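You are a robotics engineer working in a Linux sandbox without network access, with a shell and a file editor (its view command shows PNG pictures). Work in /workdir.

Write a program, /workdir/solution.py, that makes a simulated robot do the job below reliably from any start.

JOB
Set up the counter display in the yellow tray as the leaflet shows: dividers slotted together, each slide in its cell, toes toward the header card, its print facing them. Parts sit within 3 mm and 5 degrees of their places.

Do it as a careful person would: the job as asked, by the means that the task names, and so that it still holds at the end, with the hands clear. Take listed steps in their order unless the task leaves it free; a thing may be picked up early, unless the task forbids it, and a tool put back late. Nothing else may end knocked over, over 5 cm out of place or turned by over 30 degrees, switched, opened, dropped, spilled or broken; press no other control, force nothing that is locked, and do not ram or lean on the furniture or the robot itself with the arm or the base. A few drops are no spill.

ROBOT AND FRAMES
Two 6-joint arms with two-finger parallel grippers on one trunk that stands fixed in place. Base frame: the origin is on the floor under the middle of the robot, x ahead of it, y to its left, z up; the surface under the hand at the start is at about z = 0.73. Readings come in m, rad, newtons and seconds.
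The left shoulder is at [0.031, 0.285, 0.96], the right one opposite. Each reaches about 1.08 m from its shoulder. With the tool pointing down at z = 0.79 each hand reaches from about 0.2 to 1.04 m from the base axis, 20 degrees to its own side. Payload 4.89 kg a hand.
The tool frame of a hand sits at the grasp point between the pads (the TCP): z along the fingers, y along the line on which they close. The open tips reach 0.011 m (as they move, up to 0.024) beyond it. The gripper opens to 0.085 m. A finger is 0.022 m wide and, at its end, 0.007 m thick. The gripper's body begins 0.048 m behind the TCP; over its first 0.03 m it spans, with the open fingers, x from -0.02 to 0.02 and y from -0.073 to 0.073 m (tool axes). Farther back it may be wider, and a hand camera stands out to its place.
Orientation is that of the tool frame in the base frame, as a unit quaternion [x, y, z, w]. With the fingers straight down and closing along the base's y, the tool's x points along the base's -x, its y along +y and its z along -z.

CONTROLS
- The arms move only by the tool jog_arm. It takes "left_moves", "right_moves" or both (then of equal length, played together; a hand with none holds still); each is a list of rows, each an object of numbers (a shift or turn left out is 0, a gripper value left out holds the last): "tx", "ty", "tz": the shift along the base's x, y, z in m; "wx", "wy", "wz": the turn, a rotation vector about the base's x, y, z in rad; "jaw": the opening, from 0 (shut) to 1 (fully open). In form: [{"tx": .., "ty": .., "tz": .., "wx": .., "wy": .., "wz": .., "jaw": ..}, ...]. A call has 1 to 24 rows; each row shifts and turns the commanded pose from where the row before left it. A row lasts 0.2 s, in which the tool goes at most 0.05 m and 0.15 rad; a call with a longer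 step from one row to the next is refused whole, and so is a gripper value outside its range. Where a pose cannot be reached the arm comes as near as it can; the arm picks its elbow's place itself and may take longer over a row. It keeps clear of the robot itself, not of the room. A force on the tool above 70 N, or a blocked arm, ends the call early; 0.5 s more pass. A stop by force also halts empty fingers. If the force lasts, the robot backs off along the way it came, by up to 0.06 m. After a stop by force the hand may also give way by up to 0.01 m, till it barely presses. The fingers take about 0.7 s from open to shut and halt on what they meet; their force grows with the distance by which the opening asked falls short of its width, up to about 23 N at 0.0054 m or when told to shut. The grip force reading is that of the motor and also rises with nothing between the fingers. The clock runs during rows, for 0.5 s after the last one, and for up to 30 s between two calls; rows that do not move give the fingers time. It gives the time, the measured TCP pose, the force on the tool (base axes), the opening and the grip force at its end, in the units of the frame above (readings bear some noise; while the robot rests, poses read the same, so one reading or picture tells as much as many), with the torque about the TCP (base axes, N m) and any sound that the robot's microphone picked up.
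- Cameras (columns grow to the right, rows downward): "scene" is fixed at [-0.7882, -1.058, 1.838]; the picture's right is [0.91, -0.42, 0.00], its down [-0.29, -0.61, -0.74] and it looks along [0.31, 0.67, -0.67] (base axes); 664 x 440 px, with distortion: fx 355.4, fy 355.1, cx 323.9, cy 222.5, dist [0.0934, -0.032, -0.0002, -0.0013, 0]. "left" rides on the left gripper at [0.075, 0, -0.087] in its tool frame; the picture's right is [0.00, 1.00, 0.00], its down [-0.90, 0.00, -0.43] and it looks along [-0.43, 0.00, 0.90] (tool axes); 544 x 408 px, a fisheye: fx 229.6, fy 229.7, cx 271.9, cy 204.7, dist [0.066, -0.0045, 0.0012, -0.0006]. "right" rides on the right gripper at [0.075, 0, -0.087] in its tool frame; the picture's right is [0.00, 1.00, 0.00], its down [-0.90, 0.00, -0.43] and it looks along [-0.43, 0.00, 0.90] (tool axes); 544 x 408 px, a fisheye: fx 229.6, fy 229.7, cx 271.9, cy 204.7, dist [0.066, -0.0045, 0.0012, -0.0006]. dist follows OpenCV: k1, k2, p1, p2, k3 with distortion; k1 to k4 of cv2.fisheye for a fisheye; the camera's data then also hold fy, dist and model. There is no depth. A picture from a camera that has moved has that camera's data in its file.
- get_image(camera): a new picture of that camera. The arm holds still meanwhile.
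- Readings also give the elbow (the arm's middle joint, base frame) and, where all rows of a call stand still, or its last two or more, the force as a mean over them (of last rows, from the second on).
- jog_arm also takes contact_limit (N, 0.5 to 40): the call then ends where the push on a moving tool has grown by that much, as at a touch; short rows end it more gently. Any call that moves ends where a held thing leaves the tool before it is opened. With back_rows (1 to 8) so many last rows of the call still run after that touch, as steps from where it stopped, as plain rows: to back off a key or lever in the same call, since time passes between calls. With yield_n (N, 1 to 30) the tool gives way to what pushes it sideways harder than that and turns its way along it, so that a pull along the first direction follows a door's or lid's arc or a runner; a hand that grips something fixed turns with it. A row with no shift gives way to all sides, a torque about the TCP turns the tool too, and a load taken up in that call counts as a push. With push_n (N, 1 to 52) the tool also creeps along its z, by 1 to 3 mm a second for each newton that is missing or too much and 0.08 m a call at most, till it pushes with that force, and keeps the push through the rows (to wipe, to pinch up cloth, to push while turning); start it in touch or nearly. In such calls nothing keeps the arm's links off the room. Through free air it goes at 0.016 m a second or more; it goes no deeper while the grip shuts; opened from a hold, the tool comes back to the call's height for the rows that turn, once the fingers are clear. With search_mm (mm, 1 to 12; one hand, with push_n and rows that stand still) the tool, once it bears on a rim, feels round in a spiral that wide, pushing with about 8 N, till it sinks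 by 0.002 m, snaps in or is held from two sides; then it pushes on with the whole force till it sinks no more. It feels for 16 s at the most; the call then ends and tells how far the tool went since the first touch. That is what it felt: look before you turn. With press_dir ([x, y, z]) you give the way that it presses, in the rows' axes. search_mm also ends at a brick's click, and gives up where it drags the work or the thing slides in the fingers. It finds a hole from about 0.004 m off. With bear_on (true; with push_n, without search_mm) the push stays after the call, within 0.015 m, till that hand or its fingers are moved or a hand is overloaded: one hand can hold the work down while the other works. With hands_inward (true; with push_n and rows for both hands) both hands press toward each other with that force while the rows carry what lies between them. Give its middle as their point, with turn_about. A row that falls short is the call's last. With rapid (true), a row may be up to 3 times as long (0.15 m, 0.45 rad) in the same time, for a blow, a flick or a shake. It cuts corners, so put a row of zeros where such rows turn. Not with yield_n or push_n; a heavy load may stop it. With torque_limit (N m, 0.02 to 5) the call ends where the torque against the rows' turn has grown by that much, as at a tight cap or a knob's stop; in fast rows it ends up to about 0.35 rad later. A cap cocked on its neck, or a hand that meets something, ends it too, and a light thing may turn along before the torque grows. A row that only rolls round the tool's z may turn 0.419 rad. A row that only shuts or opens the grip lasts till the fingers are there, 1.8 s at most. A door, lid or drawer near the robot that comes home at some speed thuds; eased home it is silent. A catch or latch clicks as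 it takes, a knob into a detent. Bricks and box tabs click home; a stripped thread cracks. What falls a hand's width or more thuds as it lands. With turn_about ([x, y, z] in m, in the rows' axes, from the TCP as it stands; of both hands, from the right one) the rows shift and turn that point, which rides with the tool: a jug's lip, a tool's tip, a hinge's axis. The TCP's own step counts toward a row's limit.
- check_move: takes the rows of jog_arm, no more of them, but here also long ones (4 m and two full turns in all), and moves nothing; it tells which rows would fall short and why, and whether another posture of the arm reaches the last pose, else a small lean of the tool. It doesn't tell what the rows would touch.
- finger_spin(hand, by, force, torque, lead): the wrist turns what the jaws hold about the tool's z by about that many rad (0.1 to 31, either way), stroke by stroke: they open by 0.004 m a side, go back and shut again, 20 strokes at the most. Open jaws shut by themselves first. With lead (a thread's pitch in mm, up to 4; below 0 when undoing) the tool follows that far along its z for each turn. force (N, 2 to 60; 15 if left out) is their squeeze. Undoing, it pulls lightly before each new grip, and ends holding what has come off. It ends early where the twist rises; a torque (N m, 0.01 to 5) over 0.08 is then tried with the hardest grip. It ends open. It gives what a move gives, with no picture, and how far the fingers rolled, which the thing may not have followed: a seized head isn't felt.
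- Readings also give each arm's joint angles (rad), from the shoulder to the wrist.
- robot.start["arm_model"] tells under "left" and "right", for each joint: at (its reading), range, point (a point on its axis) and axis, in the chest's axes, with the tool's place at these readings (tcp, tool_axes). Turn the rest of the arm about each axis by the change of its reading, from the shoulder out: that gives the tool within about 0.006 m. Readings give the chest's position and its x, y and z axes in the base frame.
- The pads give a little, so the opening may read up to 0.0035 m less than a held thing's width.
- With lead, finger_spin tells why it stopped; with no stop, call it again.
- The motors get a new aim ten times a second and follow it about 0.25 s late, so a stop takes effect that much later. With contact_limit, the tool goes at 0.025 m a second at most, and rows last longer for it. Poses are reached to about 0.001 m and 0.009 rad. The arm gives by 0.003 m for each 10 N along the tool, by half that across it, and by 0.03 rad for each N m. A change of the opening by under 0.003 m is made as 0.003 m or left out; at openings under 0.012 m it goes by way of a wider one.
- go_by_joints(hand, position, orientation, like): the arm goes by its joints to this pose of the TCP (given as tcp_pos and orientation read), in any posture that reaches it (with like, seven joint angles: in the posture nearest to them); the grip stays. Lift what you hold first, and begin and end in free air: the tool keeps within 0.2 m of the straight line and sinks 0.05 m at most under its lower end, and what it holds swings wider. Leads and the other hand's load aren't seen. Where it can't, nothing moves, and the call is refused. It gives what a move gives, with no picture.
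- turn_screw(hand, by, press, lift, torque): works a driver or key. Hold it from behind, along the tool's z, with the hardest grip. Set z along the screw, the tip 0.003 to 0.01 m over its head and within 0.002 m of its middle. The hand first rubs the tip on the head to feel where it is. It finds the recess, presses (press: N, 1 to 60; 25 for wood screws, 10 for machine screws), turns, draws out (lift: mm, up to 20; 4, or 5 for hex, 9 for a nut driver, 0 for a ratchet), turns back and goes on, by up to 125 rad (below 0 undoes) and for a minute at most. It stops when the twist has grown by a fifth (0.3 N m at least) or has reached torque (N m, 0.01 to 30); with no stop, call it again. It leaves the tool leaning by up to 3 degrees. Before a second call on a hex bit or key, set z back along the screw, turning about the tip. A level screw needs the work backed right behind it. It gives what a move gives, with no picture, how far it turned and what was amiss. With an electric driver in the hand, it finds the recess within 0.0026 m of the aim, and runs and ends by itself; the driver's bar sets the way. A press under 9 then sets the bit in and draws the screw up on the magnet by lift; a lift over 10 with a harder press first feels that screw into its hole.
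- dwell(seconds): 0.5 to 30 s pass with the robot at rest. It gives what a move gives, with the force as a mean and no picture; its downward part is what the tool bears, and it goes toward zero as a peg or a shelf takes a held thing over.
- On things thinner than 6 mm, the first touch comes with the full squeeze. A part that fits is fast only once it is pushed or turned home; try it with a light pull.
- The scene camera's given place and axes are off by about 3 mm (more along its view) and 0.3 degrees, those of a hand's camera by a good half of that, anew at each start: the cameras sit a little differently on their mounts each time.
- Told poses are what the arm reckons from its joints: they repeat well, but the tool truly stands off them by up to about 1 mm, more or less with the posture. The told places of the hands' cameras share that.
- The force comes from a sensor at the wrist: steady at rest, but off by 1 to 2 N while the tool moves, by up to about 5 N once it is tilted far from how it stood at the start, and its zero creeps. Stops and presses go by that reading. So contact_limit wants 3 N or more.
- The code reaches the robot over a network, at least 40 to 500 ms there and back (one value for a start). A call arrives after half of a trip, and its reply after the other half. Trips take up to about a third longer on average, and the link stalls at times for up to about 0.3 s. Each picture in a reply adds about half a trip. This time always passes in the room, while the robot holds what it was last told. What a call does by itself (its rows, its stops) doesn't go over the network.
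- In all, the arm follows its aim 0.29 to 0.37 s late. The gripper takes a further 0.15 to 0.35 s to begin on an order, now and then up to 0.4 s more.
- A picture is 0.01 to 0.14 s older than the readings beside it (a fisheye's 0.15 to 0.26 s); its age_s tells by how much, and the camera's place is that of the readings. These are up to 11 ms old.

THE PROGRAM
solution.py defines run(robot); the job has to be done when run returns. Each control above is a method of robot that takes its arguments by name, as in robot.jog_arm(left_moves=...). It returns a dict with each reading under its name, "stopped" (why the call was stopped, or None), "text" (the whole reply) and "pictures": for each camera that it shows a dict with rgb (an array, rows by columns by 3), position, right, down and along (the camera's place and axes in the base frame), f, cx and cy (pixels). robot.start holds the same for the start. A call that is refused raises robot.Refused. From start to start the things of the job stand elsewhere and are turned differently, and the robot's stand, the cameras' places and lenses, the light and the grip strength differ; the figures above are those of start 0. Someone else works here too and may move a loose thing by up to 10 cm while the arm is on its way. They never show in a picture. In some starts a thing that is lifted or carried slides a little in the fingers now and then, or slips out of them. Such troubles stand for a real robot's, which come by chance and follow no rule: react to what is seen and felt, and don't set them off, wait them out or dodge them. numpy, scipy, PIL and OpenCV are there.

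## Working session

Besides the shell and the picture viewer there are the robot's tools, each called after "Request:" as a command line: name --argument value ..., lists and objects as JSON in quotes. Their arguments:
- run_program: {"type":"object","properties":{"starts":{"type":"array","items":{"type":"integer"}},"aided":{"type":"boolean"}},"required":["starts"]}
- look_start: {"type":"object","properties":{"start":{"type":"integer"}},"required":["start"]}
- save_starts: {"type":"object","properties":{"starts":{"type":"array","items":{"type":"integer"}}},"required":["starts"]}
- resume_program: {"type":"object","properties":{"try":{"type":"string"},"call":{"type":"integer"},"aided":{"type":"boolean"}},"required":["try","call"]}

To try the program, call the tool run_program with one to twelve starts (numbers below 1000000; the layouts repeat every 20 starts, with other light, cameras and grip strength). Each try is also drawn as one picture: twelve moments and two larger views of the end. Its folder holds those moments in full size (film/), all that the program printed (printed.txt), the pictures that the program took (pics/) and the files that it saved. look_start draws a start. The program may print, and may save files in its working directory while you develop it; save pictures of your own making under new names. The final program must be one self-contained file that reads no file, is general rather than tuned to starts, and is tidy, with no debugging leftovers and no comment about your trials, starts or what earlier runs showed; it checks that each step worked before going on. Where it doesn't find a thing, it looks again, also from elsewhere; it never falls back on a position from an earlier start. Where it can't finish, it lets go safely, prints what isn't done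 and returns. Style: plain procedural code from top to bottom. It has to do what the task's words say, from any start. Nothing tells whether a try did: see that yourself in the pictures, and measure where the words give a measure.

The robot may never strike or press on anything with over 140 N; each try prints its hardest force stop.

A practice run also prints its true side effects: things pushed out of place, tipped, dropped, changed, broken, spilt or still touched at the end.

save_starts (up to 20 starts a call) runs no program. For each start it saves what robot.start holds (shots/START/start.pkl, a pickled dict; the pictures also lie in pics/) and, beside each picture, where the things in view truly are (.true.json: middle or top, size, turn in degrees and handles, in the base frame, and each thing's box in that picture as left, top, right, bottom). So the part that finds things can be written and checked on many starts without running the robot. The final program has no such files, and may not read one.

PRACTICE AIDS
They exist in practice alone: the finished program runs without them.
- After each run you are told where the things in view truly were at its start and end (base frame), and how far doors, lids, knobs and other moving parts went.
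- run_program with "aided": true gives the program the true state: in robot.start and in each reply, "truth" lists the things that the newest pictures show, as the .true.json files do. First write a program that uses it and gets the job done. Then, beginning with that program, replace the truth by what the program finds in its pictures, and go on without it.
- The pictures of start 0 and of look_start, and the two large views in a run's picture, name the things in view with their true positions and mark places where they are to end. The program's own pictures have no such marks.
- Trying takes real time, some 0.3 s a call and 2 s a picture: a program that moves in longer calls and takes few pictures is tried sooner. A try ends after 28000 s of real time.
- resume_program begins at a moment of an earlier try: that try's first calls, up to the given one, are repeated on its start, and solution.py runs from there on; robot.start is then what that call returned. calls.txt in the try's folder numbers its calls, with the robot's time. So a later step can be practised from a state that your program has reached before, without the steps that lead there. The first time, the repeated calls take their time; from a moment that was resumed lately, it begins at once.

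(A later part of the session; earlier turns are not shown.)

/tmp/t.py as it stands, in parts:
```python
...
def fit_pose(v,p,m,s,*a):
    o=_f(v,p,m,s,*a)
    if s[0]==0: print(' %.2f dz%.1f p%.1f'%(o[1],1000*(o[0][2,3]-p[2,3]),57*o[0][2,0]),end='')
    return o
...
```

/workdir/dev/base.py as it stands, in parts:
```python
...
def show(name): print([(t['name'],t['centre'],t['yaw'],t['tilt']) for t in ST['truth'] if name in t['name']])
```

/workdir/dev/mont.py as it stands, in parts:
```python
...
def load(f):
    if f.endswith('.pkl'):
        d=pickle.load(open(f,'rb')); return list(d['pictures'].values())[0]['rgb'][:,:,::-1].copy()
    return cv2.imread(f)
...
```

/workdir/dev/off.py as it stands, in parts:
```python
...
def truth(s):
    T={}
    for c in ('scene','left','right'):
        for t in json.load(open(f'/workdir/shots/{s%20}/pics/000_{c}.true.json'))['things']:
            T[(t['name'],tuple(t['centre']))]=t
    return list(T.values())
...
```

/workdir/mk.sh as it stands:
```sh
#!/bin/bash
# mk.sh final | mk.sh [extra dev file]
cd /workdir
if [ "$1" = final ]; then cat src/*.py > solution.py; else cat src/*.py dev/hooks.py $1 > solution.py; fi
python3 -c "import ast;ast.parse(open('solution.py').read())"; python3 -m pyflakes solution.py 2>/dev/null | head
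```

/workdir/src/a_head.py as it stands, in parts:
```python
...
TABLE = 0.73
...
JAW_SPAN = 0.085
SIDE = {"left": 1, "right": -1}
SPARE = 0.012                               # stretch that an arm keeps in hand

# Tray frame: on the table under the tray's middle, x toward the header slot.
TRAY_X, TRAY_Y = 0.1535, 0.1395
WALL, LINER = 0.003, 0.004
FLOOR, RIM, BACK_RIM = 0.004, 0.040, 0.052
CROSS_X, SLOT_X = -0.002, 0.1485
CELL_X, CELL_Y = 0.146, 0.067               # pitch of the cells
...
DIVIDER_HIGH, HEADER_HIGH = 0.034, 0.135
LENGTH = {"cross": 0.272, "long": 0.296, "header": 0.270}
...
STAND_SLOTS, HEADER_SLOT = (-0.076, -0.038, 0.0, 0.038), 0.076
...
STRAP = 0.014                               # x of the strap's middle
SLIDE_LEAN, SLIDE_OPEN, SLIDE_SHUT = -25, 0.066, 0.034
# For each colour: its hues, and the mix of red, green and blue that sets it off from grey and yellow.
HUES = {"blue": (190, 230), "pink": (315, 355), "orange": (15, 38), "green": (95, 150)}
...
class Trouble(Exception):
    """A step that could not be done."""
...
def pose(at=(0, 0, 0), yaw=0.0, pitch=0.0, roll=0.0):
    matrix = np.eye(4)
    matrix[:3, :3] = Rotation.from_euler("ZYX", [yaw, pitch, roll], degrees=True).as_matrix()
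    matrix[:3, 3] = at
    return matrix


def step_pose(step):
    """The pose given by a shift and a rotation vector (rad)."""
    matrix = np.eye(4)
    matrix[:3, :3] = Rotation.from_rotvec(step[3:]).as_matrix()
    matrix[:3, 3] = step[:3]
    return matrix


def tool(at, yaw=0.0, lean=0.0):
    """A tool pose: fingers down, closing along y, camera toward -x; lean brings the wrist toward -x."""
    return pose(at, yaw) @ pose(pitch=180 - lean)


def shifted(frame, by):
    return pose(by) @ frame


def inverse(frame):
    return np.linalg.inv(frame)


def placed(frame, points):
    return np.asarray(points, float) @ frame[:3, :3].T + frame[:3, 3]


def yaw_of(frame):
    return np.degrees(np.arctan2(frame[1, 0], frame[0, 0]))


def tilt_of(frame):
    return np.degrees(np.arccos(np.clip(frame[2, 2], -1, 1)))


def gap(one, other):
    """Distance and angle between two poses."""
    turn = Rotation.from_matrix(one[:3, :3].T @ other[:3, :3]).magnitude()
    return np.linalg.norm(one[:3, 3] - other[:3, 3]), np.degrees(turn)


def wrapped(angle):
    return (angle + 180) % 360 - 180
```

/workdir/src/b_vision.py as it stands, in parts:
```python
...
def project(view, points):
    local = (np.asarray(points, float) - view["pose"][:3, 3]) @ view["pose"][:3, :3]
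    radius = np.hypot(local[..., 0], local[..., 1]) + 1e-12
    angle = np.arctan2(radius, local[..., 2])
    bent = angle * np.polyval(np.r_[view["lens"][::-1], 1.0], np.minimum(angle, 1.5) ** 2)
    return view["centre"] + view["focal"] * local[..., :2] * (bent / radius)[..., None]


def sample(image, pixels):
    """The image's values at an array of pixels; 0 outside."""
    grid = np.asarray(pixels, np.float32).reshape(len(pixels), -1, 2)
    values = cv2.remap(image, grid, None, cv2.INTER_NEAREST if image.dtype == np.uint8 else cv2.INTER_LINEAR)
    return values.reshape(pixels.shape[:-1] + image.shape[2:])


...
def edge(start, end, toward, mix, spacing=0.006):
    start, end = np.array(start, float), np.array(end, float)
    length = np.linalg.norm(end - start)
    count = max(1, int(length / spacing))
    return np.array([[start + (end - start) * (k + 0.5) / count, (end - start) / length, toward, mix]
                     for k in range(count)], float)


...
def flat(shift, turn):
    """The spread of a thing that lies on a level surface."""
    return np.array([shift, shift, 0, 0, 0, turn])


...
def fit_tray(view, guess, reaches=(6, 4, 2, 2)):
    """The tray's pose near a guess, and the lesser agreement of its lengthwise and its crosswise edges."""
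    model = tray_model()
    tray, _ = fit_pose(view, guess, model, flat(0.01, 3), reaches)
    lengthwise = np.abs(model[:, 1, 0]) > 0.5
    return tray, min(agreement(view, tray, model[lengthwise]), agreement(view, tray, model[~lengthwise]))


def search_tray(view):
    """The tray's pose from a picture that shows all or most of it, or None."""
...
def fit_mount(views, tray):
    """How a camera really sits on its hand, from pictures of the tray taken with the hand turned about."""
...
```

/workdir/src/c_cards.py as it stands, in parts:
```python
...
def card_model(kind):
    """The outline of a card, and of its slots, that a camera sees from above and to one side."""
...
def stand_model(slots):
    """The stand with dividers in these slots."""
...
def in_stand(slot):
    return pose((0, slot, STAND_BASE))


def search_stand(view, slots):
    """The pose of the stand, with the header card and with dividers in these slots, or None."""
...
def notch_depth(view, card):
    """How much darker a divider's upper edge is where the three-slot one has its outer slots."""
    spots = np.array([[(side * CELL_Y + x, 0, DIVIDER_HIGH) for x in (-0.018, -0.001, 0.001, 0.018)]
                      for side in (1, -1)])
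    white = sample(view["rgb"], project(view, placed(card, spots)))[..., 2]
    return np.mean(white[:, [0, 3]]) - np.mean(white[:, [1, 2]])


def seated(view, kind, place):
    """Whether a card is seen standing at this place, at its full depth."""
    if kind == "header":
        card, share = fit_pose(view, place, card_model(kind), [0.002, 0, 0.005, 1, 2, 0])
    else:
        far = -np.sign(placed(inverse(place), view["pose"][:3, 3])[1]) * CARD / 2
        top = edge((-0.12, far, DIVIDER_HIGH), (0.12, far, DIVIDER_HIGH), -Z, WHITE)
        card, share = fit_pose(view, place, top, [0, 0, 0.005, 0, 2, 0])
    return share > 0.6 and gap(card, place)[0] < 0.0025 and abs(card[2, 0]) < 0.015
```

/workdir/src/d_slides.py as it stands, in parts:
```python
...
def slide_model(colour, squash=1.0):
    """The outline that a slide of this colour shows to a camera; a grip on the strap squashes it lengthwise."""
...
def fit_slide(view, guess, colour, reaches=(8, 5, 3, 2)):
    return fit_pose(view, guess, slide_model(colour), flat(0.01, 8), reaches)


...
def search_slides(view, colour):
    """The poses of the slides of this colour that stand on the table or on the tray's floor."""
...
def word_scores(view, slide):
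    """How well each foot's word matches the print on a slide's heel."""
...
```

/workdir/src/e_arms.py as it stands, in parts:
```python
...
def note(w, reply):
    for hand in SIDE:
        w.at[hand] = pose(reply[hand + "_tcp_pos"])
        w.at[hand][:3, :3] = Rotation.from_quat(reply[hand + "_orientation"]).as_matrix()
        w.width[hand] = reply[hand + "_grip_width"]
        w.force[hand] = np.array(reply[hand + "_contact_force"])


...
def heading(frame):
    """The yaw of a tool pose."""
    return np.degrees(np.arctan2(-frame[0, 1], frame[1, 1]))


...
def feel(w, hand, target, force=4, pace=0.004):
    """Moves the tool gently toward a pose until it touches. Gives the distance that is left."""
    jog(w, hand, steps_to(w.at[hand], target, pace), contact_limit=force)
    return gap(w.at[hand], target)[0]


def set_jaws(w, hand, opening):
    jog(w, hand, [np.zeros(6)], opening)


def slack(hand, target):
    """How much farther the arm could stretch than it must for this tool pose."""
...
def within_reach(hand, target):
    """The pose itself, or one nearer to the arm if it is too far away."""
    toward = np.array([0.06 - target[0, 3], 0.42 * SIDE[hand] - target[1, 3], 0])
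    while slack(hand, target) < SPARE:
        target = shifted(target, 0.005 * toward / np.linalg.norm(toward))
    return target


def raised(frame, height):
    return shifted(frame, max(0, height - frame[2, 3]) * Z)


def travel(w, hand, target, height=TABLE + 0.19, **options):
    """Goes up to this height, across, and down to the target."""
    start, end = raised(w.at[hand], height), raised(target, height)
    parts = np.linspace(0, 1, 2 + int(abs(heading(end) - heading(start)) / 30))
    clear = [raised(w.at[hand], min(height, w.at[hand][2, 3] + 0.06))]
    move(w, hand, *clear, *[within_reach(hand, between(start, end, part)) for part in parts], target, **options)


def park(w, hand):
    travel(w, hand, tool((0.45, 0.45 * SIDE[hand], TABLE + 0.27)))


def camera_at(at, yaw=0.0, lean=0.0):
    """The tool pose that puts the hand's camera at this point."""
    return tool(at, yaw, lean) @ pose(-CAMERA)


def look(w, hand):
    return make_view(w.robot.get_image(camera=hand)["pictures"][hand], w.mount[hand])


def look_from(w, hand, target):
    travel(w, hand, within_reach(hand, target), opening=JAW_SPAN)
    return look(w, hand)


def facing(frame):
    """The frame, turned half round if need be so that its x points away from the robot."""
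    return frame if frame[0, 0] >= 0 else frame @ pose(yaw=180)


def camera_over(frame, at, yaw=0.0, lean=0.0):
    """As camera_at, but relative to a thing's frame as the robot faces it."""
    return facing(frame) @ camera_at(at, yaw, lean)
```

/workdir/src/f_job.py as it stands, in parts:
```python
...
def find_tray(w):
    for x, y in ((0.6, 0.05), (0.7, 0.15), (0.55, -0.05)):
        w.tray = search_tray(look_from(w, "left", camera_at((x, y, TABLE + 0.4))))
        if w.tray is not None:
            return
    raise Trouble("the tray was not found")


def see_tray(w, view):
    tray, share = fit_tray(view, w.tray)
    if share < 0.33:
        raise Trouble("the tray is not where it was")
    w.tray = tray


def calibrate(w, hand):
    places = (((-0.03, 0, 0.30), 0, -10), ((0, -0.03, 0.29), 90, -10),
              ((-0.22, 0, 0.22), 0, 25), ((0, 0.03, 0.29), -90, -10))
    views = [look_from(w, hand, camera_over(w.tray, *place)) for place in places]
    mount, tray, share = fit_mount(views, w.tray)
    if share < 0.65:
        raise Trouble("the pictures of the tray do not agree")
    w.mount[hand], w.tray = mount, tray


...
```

View /tmp/w.png

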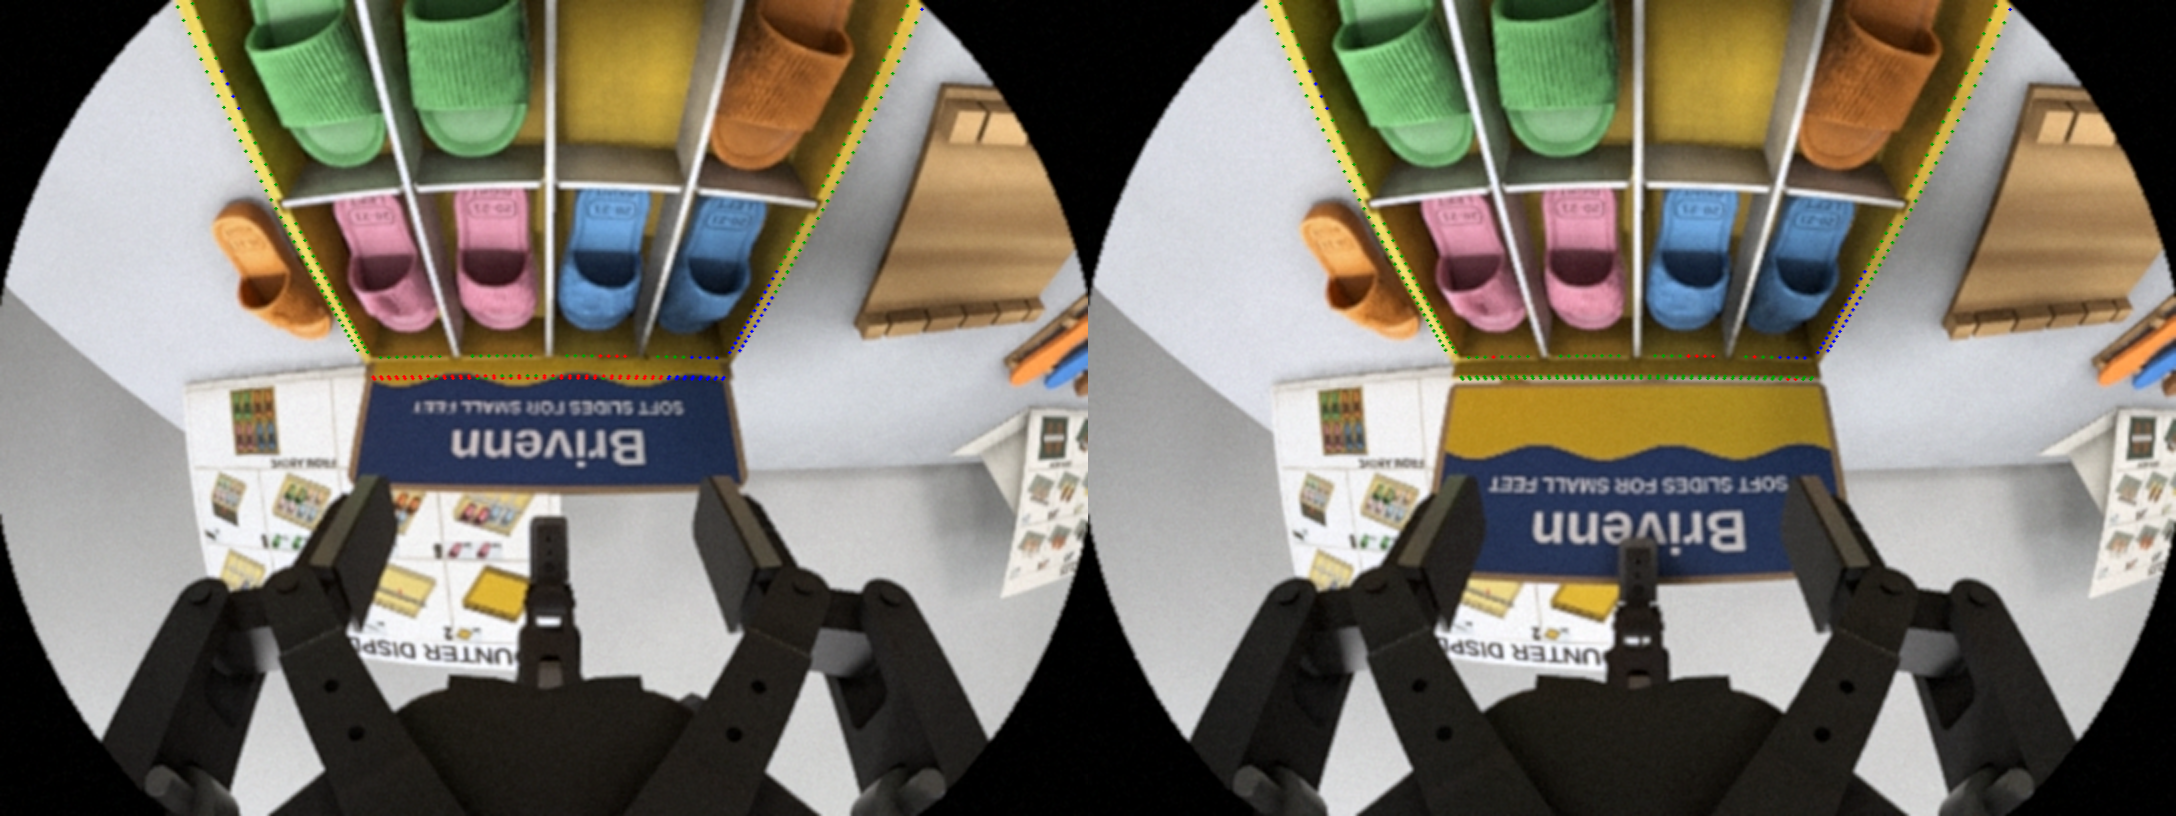

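```bash
cd /workdir && python3 - <<'E'
s=open('/workdir/src/c_cards.py').read()
s=s[:s.index('def seated')]+'''def seated(view, kind, place):
    """Whether a card is seen standing at this place, at its full depth. A divider shows by its white edge."""
    if kind == "header":
        card, share = fit_pose(view, place, card_model(kind), [0.002, 0, 0.005, 1, 2, 0])
        return share > 0.55 and gap(card, place)[0] < 0.0025 and abs(card[2, 0]) < 0.02
    lifts = np.arange(-20, 21) * 0.0005
    for side in (1, -1):
        spots = [[(side * x, 0, DIVIDER_HIGH + lift) for x in np.linspace(0.02, 0.11, 30)] for lift in lifts]
        white = np.median(sample(view["rgb"], project(view, placed(place, spots)))[..., 2], axis=1)
        ridge = white[10:-10] - np.maximum(white[:-20], white[20:])
        if ridge.max() < 0.05 or abs(lifts[10 + np.argmax(ridge)]) > 0.0026:
            return False
    return True
'''
open('/workdir/src/c_cards.py','w').write(s)
s=open('/workdir/src/a_head.py').read()
s=s.replace("SLIDE_LEAN, SLIDE_OPEN, SLIDE_SHUT = -25, 0.066, 0.034","SLIDE_OPEN, SLIDE_SHUT, SQUASH = 0.066, 0.034, 0.81\nCARRY = 0.066                               # height of a carried slide above the table")
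s=s.replace("SPARE = 0.012 ","TRIES = 5\nSPARE = 0.012 ")
open('/workdir/src/a_head.py','w').write(s)
E
git init -q . 2>/dev/null; rm src/f_job.py
cat > src/f_tray.py <<'E'


# ---------------------------------------------------------------- finding and shifting the tray

def find_tray(w, hand):
    for x, y in ((0.6, 0.05), (0.7, 0.12), (0.55, -0.05)):
        tray = search_tray(look_from(w, hand, camera_at((x, y, TABLE + 0.4))))
        if tray is not None:
            w.tray = tray
            return
    raise Trouble("the tray was not found")


def see_tray(w, view):
    tray, share = fit_tray(view, w.tray)
    if share < 0.33:
        raise Trouble("the tray is not where it was")
    w.tray = tray


def calibrate(w, hand):
    """Finds how this hand's camera sits on its mount."""
    park(w, OTHER[hand])
    if w.tray is None:
        find_tray(w, hand)
    places = (((-0.03, 0, 0.30), 0, -10), ((0, -0.03, 0.29), 90, -10),
              ((-0.22, 0, 0.22), 0, 25), ((0, 0.03, 0.29), -90, -10))
    views = [look_from(w, hand, camera_over(w.tray, *place)) for place in places]
    mount, tray, share = fit_mount(views, w.tray)
    if share < 0.65:
        raise Trouble("the pictures of the tray do not agree")
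    w.mount[hand], w.tray = mount, tray


def shove_tray(w, distance):
    """Slides the tray away from the robot, or toward it, with two fingertips on its near wall."""
    inside = TRAY_X - WALL - (LINER if w.tray[0, 0] > 0 else 2 * LINER)
    touch = tool((0.011 - inside, 0, 0.031)) if distance < 0 else tool((-TRAY_X - 0.0147, 0, 0.031), lean=25)
    start = shifted(touch, -0.012 * np.sign(distance) * X)
    see_tray(w, look_from(w, "left", facing(w.tray) @ shifted(start, 0.13 * Z)))
    front = facing(w.tray)
    move(w, "left", front @ shifted(start, 0.035 * Z), pace=0.02)
    if feel(w, "left", front @ start) > 0.004:
        raise Trouble("the fingers met something beside the tray's wall")
    feel(w, "left", front @ shifted(touch, distance * X), 12, 0.003)
    w.tray = shifted(w.tray, front[:3, 0] * (front[:3, 0] @ (w.at["left"] - front @ touch)[:3, 3]))
    w.shoved += distance
    clear = shifted(w.at["left"], front[:3, 0] * -0.008 * np.sign(distance))
    move(w, "left", clear, shifted(clear, 0.04 * Z), pace=0.01)
    see_tray(w, look_from(w, "left", camera_over(w.tray, (-0.03, 0, 0.32), 0, -10)))


def all_in_reach(tray):
    header = tray @ HEADER_PLACE
    cells = [tray @ cell_of(colour, foot) for colour in HUES for foot in SIDE]
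    return header_grip([header]) is not None and slide_grip(cells) is not None


def draw_tray_near(w):
    """Draws the tray toward the robot if an arm would not reach all its places."""
    for _ in range(3):
        toward = -facing(w.tray)[:3, 0]
        pulls = [pull for pull in np.arange(0, 0.13, 0.005) if all_in_reach(shifted(w.tray, pull * toward))]
        if not pulls:
            break
        if pulls[0] == 0:
            return
        park(w, "right")
        shove_tray(w, -pulls[0] - 0.005)
    raise Trouble("the tray is out of reach")


def put_tray_back(w):
    if w.shoved < -0.02:
        park(w, "right")
        shove_tray(w, -w.shoved)
E
cat > src/g_cards.py <<'E'


# ---------------------------------------------------------------- setting the cards

def find_stand(w):
    park(w, "right")
    for x, y, yaw in ((0.03, 0.2, 90), (-0.1, 0.3, 0), (0.1, 0.25, 90), (0.05, 0.35, 90), (-0.1, 0.42, 0)):
        view = look_from(w, "left", camera_over(w.tray, (x, y, 0.33), yaw, -5))
        w.stand = search_stand(view, w.slots)
        if w.stand is not None:
            return view
    raise Trouble("the card stand was not found")


def see_stand(w, view):
    stand, share = fit_pose(view, w.stand, stand_model(w.slots), flat(0.004, 1.5))
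    if share < 0.55:
        raise Trouble("the card stand is not where it was")
    w.stand = stand


def holds_card(w):
    return 0.001 < w.width["left"] < 0.006


def take_card(w, slot, grip):
    """Lifts a card out of the stand; the grip is the tool's pose in the card's frame."""
    def target(lift):
        return shifted(w.stand @ in_stand(slot) @ grip, lift * Z)

    opening = 0.035 if slot == HEADER_SLOT else 0.016
    travel(w, "left", within_reach("left", raised(target(0.05), TABLE + 0.19)), opening=opening)
    see_stand(w, look(w, "left"))
    move(w, "left", target(0.04), pace=0.025)
    see_stand(w, look(w, "left"))
    move(w, "left", target(0.03), pace=0.01)
    if feel(w, "left", target(0)) > 0.004:
        raise Trouble("the fingers met something above the card")
    set_jaws(w, "left", 0)
    if not holds_card(w):
        set_jaws(w, "left", opening)
        raise Trouble("the card is not in the fingers")
    w.hold = inverse(grip)
    move(w, "left", target(0.06), pace=0.012)
    if not holds_card(w):
        raise Trouble("the card slipped out of the fingers")
    w.slots = [other for other in w.slots if other != slot]


def holding(w, place):
    """The tool pose that brings the held card to this place in the tray's frame."""
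    if not holds_card(w):
        raise Trouble("the card slipped out of the fingers")
    return w.tray @ place @ inverse(w.hold)


def move_card(w, *places, **options):
    move(w, "left", *[holding(w, place) for place in places], **options)


def watch_from(w, kind, place):
    """Brings the right camera to where it sees the face of a card over this place."""
    x, y, _ = placed(inverse(facing(w.tray)) @ w.tray, place[:3, 3])
    yaw = np.degrees(np.arccos(min(1, (w.tray[0, 3] + x - 0.29) / 0.28)))
    yaw = 100 if kind == "long" else 125 if x < -0.1 else yaw
    travel(w, "right", facing(w.tray) @ pose((x, y, 0), yaw) @ camera_at((-0.28, 0, 0.22), lean=38), opening=JAW_SPAN)


def see_card(w, kind):
    """Finds how the card lies in the fingers, with the tray in the same picture."""
    view = look(w, "right")
    tray, share = fit_tray(view, w.tray)
    if share < 0.3:
        raise Trouble("the tray is not where it was")
    fingers = tray @ inverse(w.tray) @ w.at["left"]
    for shifts in ([(0, 0)], [(x, pitch) for x in (-0.012, 0, 0.012) for pitch in (-12, -6, 0, 6, 12)]):
        guesses = [fingers @ pose((x, 0, 0), pitch=pitch) @ w.hold for x, pitch in shifts]
        fits = [fit_pose(view, guess, card_model(kind), [0.005, 0.0003, 0.005, 0, 4, 0], (8, 4, 2, 2))
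                for guess in guesses]
        card, share = max(fits, key=lambda found: found[1])
        if share > 0.75:
            break
    if share < 0.55:
        raise Trouble("the card was not seen in the fingers")
    w.hold = inverse(fingers) @ card


def lower_cross(w, place):
    """Enters the slot at the lower end of the tilted card, then swings the other end into its own."""
    def end_at(along, lift, pitch):
        half = LENGTH["cross"] / 2
        return place @ pose((half + along, 0, lift), pitch=pitch) @ pose(-half * X)

    move_card(w, end_at(-0.0015, 0.044, 4), pace=0.005)
    move_card(w, end_at(-0.0015, 0.024, 4), pace=0.004, contact_limit=4)
    move_card(w, end_at(0.0005, 0.024, 4), end_at(0.0015, 0.024, 0), pace=0.002)
    return feel(w, "left", shifted(w.at["left"], -0.013 * Z), pace=0.002)


def lower_long(w, place):
    """Enters the slots at the back and in the cross divider, then slides to the front one."""
    move_card(w, shifted(place, (0.0015, 0, 0.044)), pace=0.005)
    move_card(w, shifted(place, (0.0015, 0, 0.021)), pace=0.004, contact_limit=4)
    move(w, "left", shifted(w.at["left"], -0.003 * w.tray[:3, 0]), pace=0.0005)
    return feel(w, "left", shifted(w.at["left"], -0.01 * Z), pace=0.002)


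def lower_header(w, place):
    """Lays the card's foot against the high back wall, which guides it into the slot."""
    move_card(w, shifted(place, (-0.006, 0, 0.042)), pace=0.005, contact_limit=4)
    move_card(w, shifted(place, (0.0025, 0, 0.041)), pace=0.002)
    if feel(w, "left", shifted(w.at["left"], -0.015 * Z), 5, 0.002) > 0.004:
        raise Trouble("the header card did not enter its slot")
    return feel(w, "left", holding(w, shifted(place, (0.0005, 0, 0.002))), 5)


def insert_card(w, kind, place):
    """Sets the held card into its place while the right camera watches, and checks that it is home."""
    above = shifted(place, (-0.007, 0, 0.058) if kind == "header" else (0, 0, 0.052))
    middle = pose((0, 0, FLOOR + 0.064), yaw_of(place))
    card = inverse(w.tray) @ w.at["left"] @ w.hold
    move_card(w, pose(middle[:3, 3], yaw_of(card)), middle, shifted(above, 0.006 * Z), pace=0.03)
    see_tray(w, look(w, "left"))
    watch_from(w, kind, place)
    see_card(w, kind)
    move_card(w, above, pace=0.01)
    if {"cross": lower_cross, "long": lower_long, "header": lower_header}[kind](w, place) > 0.004:
        raise Trouble("the card stuck on its way down")
    set_jaws(w, "left", 0.03 if kind == "header" else 0.014)
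    move(w, "left", shifted(w.at["left"], 0.05 * Z), pace=0.02)
    view = look(w, "right")
    if not seated(view, kind, fit_tray(view, w.tray)[0] @ place):
        raise Trouble("the card is not seated")
    park(w, "right")


def set_divider(w, kind, y):
    if not holds_card(w):
        if w.stand is None or kind == "cross":
            view = find_stand(w)
        if kind == "cross":
            slot = max(w.slots, key=lambda slot: notch_depth(view, w.stand @ in_stand(slot)))
        else:
            slot = w.slots[0]
        if slot == STAND_SLOTS[-1]:
            grip = tool((0.008 - LENGTH[kind] / 2, 0, DIVIDER_HIGH + 0.008), lean=28)
        else:
            grip = tool((0 if kind == "cross" else -0.022, 0, DIVIDER_HIGH + 0.005))
        take_card(w, slot, grip if w.stand[0, 0] > 0 else pose(yaw=180) @ grip)
    yaw = (-90 if kind == "cross" else 0) + (0 if w.tray[0, 0] * (w.hold[0, 0] < 0 or -1) > 0 else 180)
    insert_card(w, kind, pose((CROSS_X, y, FLOOR), yaw))


def header_grip(places):
    """The most upright grip on the header card with which the left arm reaches these places, or None."""
    for along, lean in ((0, 0), (0, 15), (0, 30), (0.04, 30)):
        grip = tool((-along, 0, HEADER_HIGH - 0.003), lean=lean)
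        if all(slack("left", shifted(place @ grip, 0.06 * Z)) > SPARE for place in places):
            return grip
    return None


def set_header(w):
    if not holds_card(w):
        find_stand(w)
        grip = header_grip([w.stand @ in_stand(HEADER_SLOT), w.tray @ HEADER_PLACE])
        if grip is None:
            raise Trouble("the header card is out of reach")
        take_card(w, HEADER_SLOT, grip)
    insert_card(w, "header", HEADER_PLACE)
E
cat > src/h_slides.py <<'E'


# ---------------------------------------------------------------- setting the slides

def cell_of(colour, foot):
    row, column = {"blue": (1, 1), "pink": (1, -1), "orange": (-1, 1), "green": (-1, -1)}[colour]
    return pose((CROSS_X + row * CELL_X / 2, (column + SIDE[foot] / 2) * CELL_Y, FLOOR))


def slide_grip(places):
    """A grip on the strap, fore and aft, with which the right arm reaches a slide at all these places, or None."""
    side = -90 if places[-1][0, 0] > 0 else 90
    for yaw, lean in ((side, -25), (side, -12), (side, 0), (-side, 0), (-side, 15), (side, 15)):
        grip = pose((STRAP, 0, 0.033 + 0.00012 * abs(lean)), yaw) @ tool((0, 0, 0), lean=lean) @ pose(-0.008 * Z)
        ends = [shifted(place @ grip, lift * Z) for place in places for lift in (0, CARRY)]
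        if all(slack("right", end) > SPARE and abs(heading(end)) < 135 for end in ends):
            return grip
    return None


def look_down_on(w, slide, grip):
    """A picture from straight above a slide, with the hand turned as for this grip."""
    post = camera_at(slide[:3, 3] + 0.19 * Z, heading(slide @ grip), -25)
    travel(w, "right", within_reach("right", post), TABLE + 0.1, opening=JAW_SPAN)
    return look(w, "right")


def find_slide(w, colour):
    """A slide of this colour that has not been set yet."""
    done = [w.tray @ cell_of(*slide) for slide in w.done]
    for x, y, yaw in ((0.02, -0.47, -90), (0.05, -0.2, 90), (-0.05, -0.6, -90), (0.0, -0.15, -90), (0.0, 0.15, -90)):
        view = look_from(w, "right", camera_over(w.tray, (x - w.shoved, y, 0.31), yaw, -20))
        for slide in search_slides(view, colour):
            if all(gap(slide, cell)[0] > 0.03 for cell in done):
                return slide
    raise Trouble(f"no {colour} slide was found")


def read_slide(w, colour, slide, grip):
    """The exact pose of a slide, and its foot."""
    view = look_down_on(w, slide, grip)
    slide, share = fit_slide(view, slide, colour)
    if share < 0.7:
        raise Trouble(f"the {colour} slide is not where it was")
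    scores = word_scores(view, slide)
    foot = max(scores, key=scores.get)
    if scores[foot] < max(0.4, scores[OTHER[foot]] + 0.08):
        raise Trouble(f"the word on the {colour} slide could not be read")
    return slide, foot


def draw_slide_near(w, slide):
    """Takes a slide that is out of reach by the sides of its heel, and draws it toward the arm."""
    grip = pose((-0.04, 0, 0.01), 0 if slide[0, 0] > 0 else 180) @ tool((0, 0, 0), lean=35) @ pose(-0.021 * Z)
    travel(w, "right", shifted(slide @ grip, 0.05 * Z), opening=0.054)
    if feel(w, "right", slide @ grip) > 0.005:
        raise Trouble("the fingers met something beside the slide")
    set_jaws(w, "right", 0.033)
    feel(w, "right", shifted(w.at["right"], -0.045 * facing(slide)[:3, 0]), 10)
    set_jaws(w, "right", 0.054)
    move(w, "right", shifted(w.at["right"], 0.05 * Z), pace=0.02)


def holds_slide(w):
    return SLIDE_SHUT + 0.0008 < w.width["right"] < 0.046


def take_slide(w, slide, grip):
    move(w, "right", shifted(slide @ grip, 0.032 * Z), pace=0.02, opening=SLIDE_OPEN)
    if feel(w, "right", slide @ grip) > 0.004:
        raise Trouble("the fingers met something above the slide")
    set_jaws(w, "right", SLIDE_SHUT)
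    if not holds_slide(w):
        set_jaws(w, "right", SLIDE_OPEN)
        raise Trouble("the slide is not in the fingers")


def see_slide(w, colour, grip):
    """The grip that the fingers really have on the slide."""
    view = look(w, "right")
    see_tray(w, view)
    for spread in ([0.002, 0.003, 0.0005, 1, 1, 2], [0.002, 0.008, 0.005, 12, 2, 4]):
        slide, share = fit_pose(view, w.at["right"] @ inverse(grip), slide_model(colour, SQUASH), spread, (8, 5, 3, 2))
        if share > 0.65:
            break
    if share < 0.45:
        raise Trouble(f"the {colour} slide was not seen in the fingers")
    return inverse(slide) @ w.at["right"]


def lay_slide(w, colour, cell, grip):
    """Corrects the held slide just above its cell's floor, and lets go of it."""
    if feel(w, "right", shifted(w.tray @ cell @ grip, 0.003 * Z), 3) > 0.008:
        raise Trouble(f"the {colour} slide did not enter its cell")
    slide = w.at["right"] @ inverse(see_slide(w, colour, grip))
    level = pose(slide[:3, 3] - 0.0005 * Z, yaw_of(slide))
    feel(w, "right", w.tray @ cell @ inverse(level) @ w.at["right"], 3, 0.002)
    set_jaws(w, "right", SLIDE_OPEN - 0.004)
    move(w, "right", shifted(w.at["right"], 0.035 * Z), pace=0.02)


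def settle_slide(w, colour, cell):
    """Measures a slide in its cell, and shifts it until it lies true."""
    for tries_left in (2, 1, 0):
        grip = slide_grip([w.tray @ cell])
        view = look_down_on(w, w.tray @ cell, grip)
        see_tray(w, view)
        slide, share = fit_slide(view, w.tray @ cell, colour)
        distance, angle = gap(slide, w.tray @ cell)
        if share < 0.65 or distance > 0.01:
            raise Trouble(f"the {colour} slide is not lying in its cell")
        if distance < (0.0018 if tries_left else 0.003) and angle < (3 if tries_left else 5):
            return
        if tries_left:
            take_slide(w, slide, grip)
            lay_slide(w, colour, cell, grip)
    raise Trouble(f"the {colour} slide does not stay in its place")


def set_slide(w, colour):
    park(w, "left")
    cells = [w.tray @ cell_of(colour, foot) for foot in SIDE]
    for _ in range(4):
        slide = find_slide(w, colour)
        grip = slide_grip([slide, *cells])
        if grip is not None:
            break
        draw_slide_near(w, slide)
    else:
        raise Trouble(f"the {colour} slide is out of reach")
    slide, foot = read_slide(w, colour, slide, grip)
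    if (colour, foot) in w.done:
        raise Trouble(f"both {colour} slides read as {foot} ones")
    cell = cell_of(colour, foot)
    take_slide(w, slide, grip)
    height = TABLE + CARRY + grip[2, 3]
    travel(w, "right", raised(w.tray @ cell @ grip, height), height, pace=0.03)
    grip = see_slide(w, colour, grip)
    move(w, "right", shifted(w.tray @ cell @ grip, 0.042 * Z), pace=0.01)
    lay_slide(w, colour, cell, grip)
    settle_slide(w, colour, cell)
    w.done.append((colour, foot))
E
cat > src/i_run.py <<'E'


# ---------------------------------------------------------------- the job

def check_display(w):
    """Looks at the whole display once more."""
    park(w, "right")
    view = look_from(w, "left", camera_over(w.tray, (0, 0, 0.33), 0, -20))
    see_tray(w, view)
    for colour, foot in w.done:
        slide, share = fit_slide(view, w.tray @ cell_of(colour, foot), colour, (3, 2, 2))
        if share < 0.4 or gap(slide, w.tray @ cell_of(colour, foot))[0] > 0.004:
            raise Trouble(f"the {colour} {foot} slide is not seen in its place")


def start_afresh(w):
    """Draws both hands back and finds the tray again."""
    for hand in ("right", "left"):
        park(w, hand)
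    hand = "right" if holds_card(w) else "left"
    w.stand = None
    find_tray(w, hand)
    park(w, hand)


def persist(w, step, *arguments):
    for tries_left in reversed(range(TRIES)):
        try:
            return step(w, *arguments)
        except (Trouble, w.robot.Refused) as trouble:
            if not tries_left:
                raise
            print(f"Trying again: {trouble}.")
            start_afresh(w)


def run(robot):
    w = SimpleNamespace(robot=robot, at={}, width={}, mount={hand: np.zeros(6) for hand in SIDE},
                        tray=None, shoved=0.0, stand=None, slots=list(STAND_SLOTS), hold=None, done=[])
    note(w, robot.start)
    work(w, 0)


def work(w, first):
    steps = [(f"calibrating the {hand} camera", calibrate, hand) for hand in ("right", "left")]
    steps += [("bringing the tray within reach", draw_tray_near), ("the cross divider", set_divider, "cross", 0)]
    steps += [("a long divider", set_divider, "long", y) for y in (-CELL_Y, 0, CELL_Y)]
    steps += [(f"a slide ({colour})", set_slide, colour) for colour in HUES for _ in SIDE]
    steps += [("the header card", set_header), ("putting the tray back", put_tray_back), ("the last check", check_display)]
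    for number, (_, *step) in list(enumerate(steps))[first:]:
        w.number = number
        try:
            persist(w, *step)
        except (Trouble, w.robot.Refused) as trouble:
            print(f"Stopped: {trouble}. Not done: {', '.join(name for name, *_ in steps[number:])}.")
            break
    for hand in ("right", "left"):
        park(w, hand)
E
python3 - <<'E'
s=open('/workdir/src/a_head.py').read()
s=s.replace('''SIDE = {"left": 1, "right": -1}
''','''SIDE = {"left": 1, "right": -1}
OTHER = {"left": "right", "right": "left"}
''')
s=s.replace('''def step_pose(step):''','''HEADER_PLACE = pose((SLOT_X, 0, FLOOR), -90)


def step_pose(step):''')
open('/workdir/src/a_head.py','w').write(s)
s=open('/workdir/src/e_arms.py').read()
s=s.replace('''        w.force[hand] = np.array(reply[hand + "_contact_force"])
''','')
s=s.replace('''def park(w, hand):
    travel(w, hand, tool((0.45, 0.45 * SIDE[hand], TABLE + 0.27)))''','''def park(w, hand):
    place = tool((0.45, 0.45 * SIDE[hand], TABLE + 0.27))
    if gap(w.at[hand], place)[0] > 0.01:
        travel(w, hand, place)''')
open('/workdir/src/e_arms.py','w').write(s)
E
cat > dev/hooks.py <<'E'


# ======== development hooks (never part of the final program)
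import pickle as _pk, sys as _sys, time as _time
np.set_printoptions(precision=4, suppress=True, linewidth=200)
_S = {"n": 0, "t": 0, "truth": [], "calls": 0, "w": None, "log": None, "known": []}
def _log(text):
    _S["log"].write('%3d %4.0f %s\n' % (_S["calls"], _S["t"], text)); _S["log"].flush()
_print = print
def print(*a):
    _log('PRINT ' + ' '.join(map(str, a))); _print(_S["calls"], *a)
def _ps(f):
    e = Rotation.from_matrix(f[:3, :3]).as_euler('ZYX', degrees=True)
    return '[%.1f %.1f %.1f] y%.1f p%.1f r%.1f' % (*(f[:3, 3] * 1000), *e)
def _pt(f):
    return '[%.1f %.1f %.1f] h%.1f' % (*(f[:3, 3] * 1000), heading(f))
def _who(k=2):
    f = _sys._getframe(k); names = []
    while f is not None and f.f_code.co_name not in ('run', 'persist', 'work'):
        if not f.f_code.co_name.startswith(('_', '<')) and f.f_code.co_name not in ('move', 'move_card', 'look_from', 'fit_slide'): names.append(f.f_code.co_name)
        f = f.f_back
    return names
class _Robot:
    def __init__(s, r): s.r = r; s.start = r.start; s.Refused = r.Refused
    def __getattr__(s, name):
        def call(**kw):
            _S["calls"] += 1
            out = getattr(s.r, name)(**kw)
            _S["t"] = out.get("time", _S["t"]); _S["truth"] = out.get("truth", _S["truth"])
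            if name == 'jog_arm':
                _S["last"] = out
                for line in out["text"].split('\n'):
                    if any(k in line.lower() for k in ('sound', 'heard', 'thud', 'click')): _log('SOUND ' + line[:200])
            return out
        return call
def _wrap(name, show):
    inner = globals()[name]
    def _outer(*a, **k):
        out = inner(*a, **k); text = show(out, *a, **k)
        if text: _log('%s: %s' % ('<'.join(_who()[:2]), text))
        return out
    globals()[name] = _outer
def _jog(out, w, hand, steps, opening=None, **k):
    _S["w"] = w; L = _S["last"]
    return '%s %s F%s w%.1f g%.1f %s' % (hand[0], _pt(w.at[hand]), L[hand + '_contact_force'], w.width[hand] * 1000, L[hand + '_finger_force'], ('STOP ' + out[:110]) if out else '')
def _look(out, w, hand):
    _pk.dump({"mount": w.mount[hand], "tray": w.tray, "at": dict(w.at)}, open('v%03d.pkl' % _S["calls"], 'wb')); _S["n"] += 1
    new = [t for t in _S["truth"] if not any(t['name'] == k['name'] and np.linalg.norm(np.subtract(t['centre'], k['centre'])) < 0.0025 and abs(wrapped(t['yaw'] - k['yaw'])) < 2 for k in _S["known"])]
    _S["known"] += new
    return 'LOOK %s ' % hand + ' '.join('%s%s y%g t%g' % (t['name'][:7], t['centre'], t['yaw'], t['tilt']) for t in new)
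def _fit(out, view, frame, model, spread, reaches=None):
    who = _who(3)
    if any(n.startswith('search') or n == 'fit_tray' for n in who): return None
    return 'fit %s sh%.2f' % (_ps(out[0]), out[1]) + (' intray %s' % _ps(inverse(_S["tray"]) @ out[0]) if "tray" in _S and 'see_stand' not in who else '')
def _tray(out, *a, **k):
    if any(n.startswith('search') for n in _who(3)): return None
    _S["tray"] = out[0]
    return 'tray %s sh%.2f' % (_ps(out[0]), out[1])
_wrap('jog', _jog); _wrap('look', _look); _wrap('fit_pose', _fit); _wrap('fit_tray', _tray)
_wrap('fit_mount', lambda out, *a: 'mount %s tray %s sh%.2f' % (out[0] * 1000, _ps(out[1]), out[2]))
for _n in ('search_tray', 'search_stand'): _wrap(_n, lambda out, *a: 'found ' + (_ps(out) if out is not None else 'None'))
_wrap('search_slides', lambda out, v, c: c + ' ' + ' | '.join(map(_ps, out)))
_wrap('word_scores', lambda out, *a: 'WORD L%.2f R%.2f' % (out['left'], out['right']))
_wrap('seated', lambda out, *a: 'SEATED %s' % out)
_move = move
def move(w, hand, *t, **k):
    try: return _move(w, hand, *t, **k)
    except Trouble:
        _log('MOVE FAILED %s %s wanted %s slack %.3f %s' % (hand, _pt(w.at[hand]), _pt(t[-1]), slack(hand, t[-1]), _S["last"]["text"][:260].replace('\n', ' '))); raise
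_persist = persist
def persist(w, step, *a):
    _pk.dump({k: v for k, v in vars(w).items() if k != 'robot'}, open('w%03d.pkl' % _S["calls"], 'wb'))
    _log('=== %d %s %s' % (w.number, step.__name__, a))
    return _persist(w, step, *a)
def _load(robot, f):
    w = SimpleNamespace(robot=robot, **_pk.load(open(f, 'rb'))); note(w, robot.start); return w
_run = run
def run(robot):
    t = _time.time(); _S["log"] = open('log.txt', 'w')
    try: (globals().get('_resume') or _run)(_Robot(robot))
    finally: print('END real %.0f s, sim %.0f s, calls %d, looks %d' % (_time.time() - t, _S["t"], _S["calls"], _S["n"]))
E
./mk.sh; cat > /tmp/r.py <<'E'
exec(open('/workdir/dev/off.py').read())
for s in range(20):
    T=truth(s); t=[k for k in T if 'tray' in k['name']][0]
    tray=pose((*t['centre'][:2],TABLE),t['yaw']+90); toward=-facing(tray)[:3,0]
    pull=[p for p in np.arange(0,0.13,0.005) if all_in_reach(shifted(tray,p*toward))][0]
    if pull: tray=shifted(tray,(pull+0.005)*toward)
    out=[]
    for k in T:
        if k['name'].endswith(' slide') and k['name'].split()[0] in HUES and abs(k['centre'][2]-0.752)<0.003 and k['centre'][0]>0.3:
            f=pose((*k['centre'][:2],TABLE),k['yaw']+90); c=k['name'].split()[0]
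            g=slide_grip([f]+[tray@cell_of(c,ft) for ft in SIDE])
            out.append('%s None'%c if g is None else '%s %d/%d'%(c[0],heading(g),180-tilt_of(g)))
    st=[k for k in T if 'stand' in k['name']][0]; st=pose((*st['centre'][:2],TABLE),st['yaw']+90)
    g=header_grip([st@in_stand(HEADER_SLOT),tray@HEADER_PLACE])
    print(s,'%.3f'%pull,'hdr',g is not None and (g[0,3],round(180-tilt_of(g))),[o for o in out if '/25' not in o and '/24' not in o], 'div %.3f'%min(slack('left',st@in_stand(-0.076)@tool((-0.022,0,0.1))),slack('left',tray@tool((0,-0.067,0.1))),slack('left',tray@tool((0,0.067,0.1)))))
E
python3 /tmp/r.py
```

```text
0 0.000 hdr (np.float64(0.0), 0) [] div 0.227
1 0.000 hdr (np.float64(0.0), 0) [] div 0.170
2 0.015 hdr (np.float64(-0.04), 30) [] div 0.064
3 0.000 hdr (np.float64(0.0), 15) [] div 0.090
4 0.000 hdr (np.float64(0.0), 0) [] div 0.306
5 0.020 hdr (np.float64(0.0), 0) ['o 89/12'] div 0.141
6 0.020 hdr (np.float64(0.0), 15) [] div 0.092
7 0.000 hdr (np.float64(0.0), 0) [] div 0.103
8 0.000 hdr (np.float64(0.0), 30) ['p -89/0'] div 0.076
9 0.000 hdr (np.float64(0.0), 15) [] div 0.109
10 0.035 hdr (np.float64(0.0), 0) [] div 0.198
11 0.000 hdr (np.float64(0.0), 0) [] div 0.164
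12 0.010 hdr (np.float64(0.0), 0) [] div 0.145
13 0.085 hdr (np.float64(0.0), 0) ['b 89/12', 'o 89/12'] div 0.131
14 0.000 hdr (np.float64(0.0), 0) [] div 0.196
15 0.000 hdr (np.float64(0.0), 15) [] div 0.097
16 0.025 hdr (np.float64(0.0), 0) [] div 0.139
17 0.070 hdr (np.float64(-0.04), 30) ['pink None'] div 0.063
18 0.000 hdr (np.float64(0.0), 0) [] div 0.142
19 0.050 hdr (np.float64(0.0), 0) [] div 0.118
```

```bash
cd /workdir && python3 - <<'E'
s=open('/workdir/src/g_cards.py').read()
s=s.replace('''        take_card(w, slot, grip if w.stand[0, 0] > 0 else pose(yaw=180) @ grip)
    yaw = (-90 if kind == "cross" else 0) + (0 if w.tray[0, 0] * (w.hold[0, 0] < 0 or -1) > 0 else 180)
''','''        take_card(w, slot, grip)
    yaw = (-90 if kind == "cross" else 0) + (0 if w.tray[0, 0] > 0 else 180)
''')
open('/workdir/src/g_cards.py','w').write(s)
E
./mk.sh
```

```text
(no output)
```

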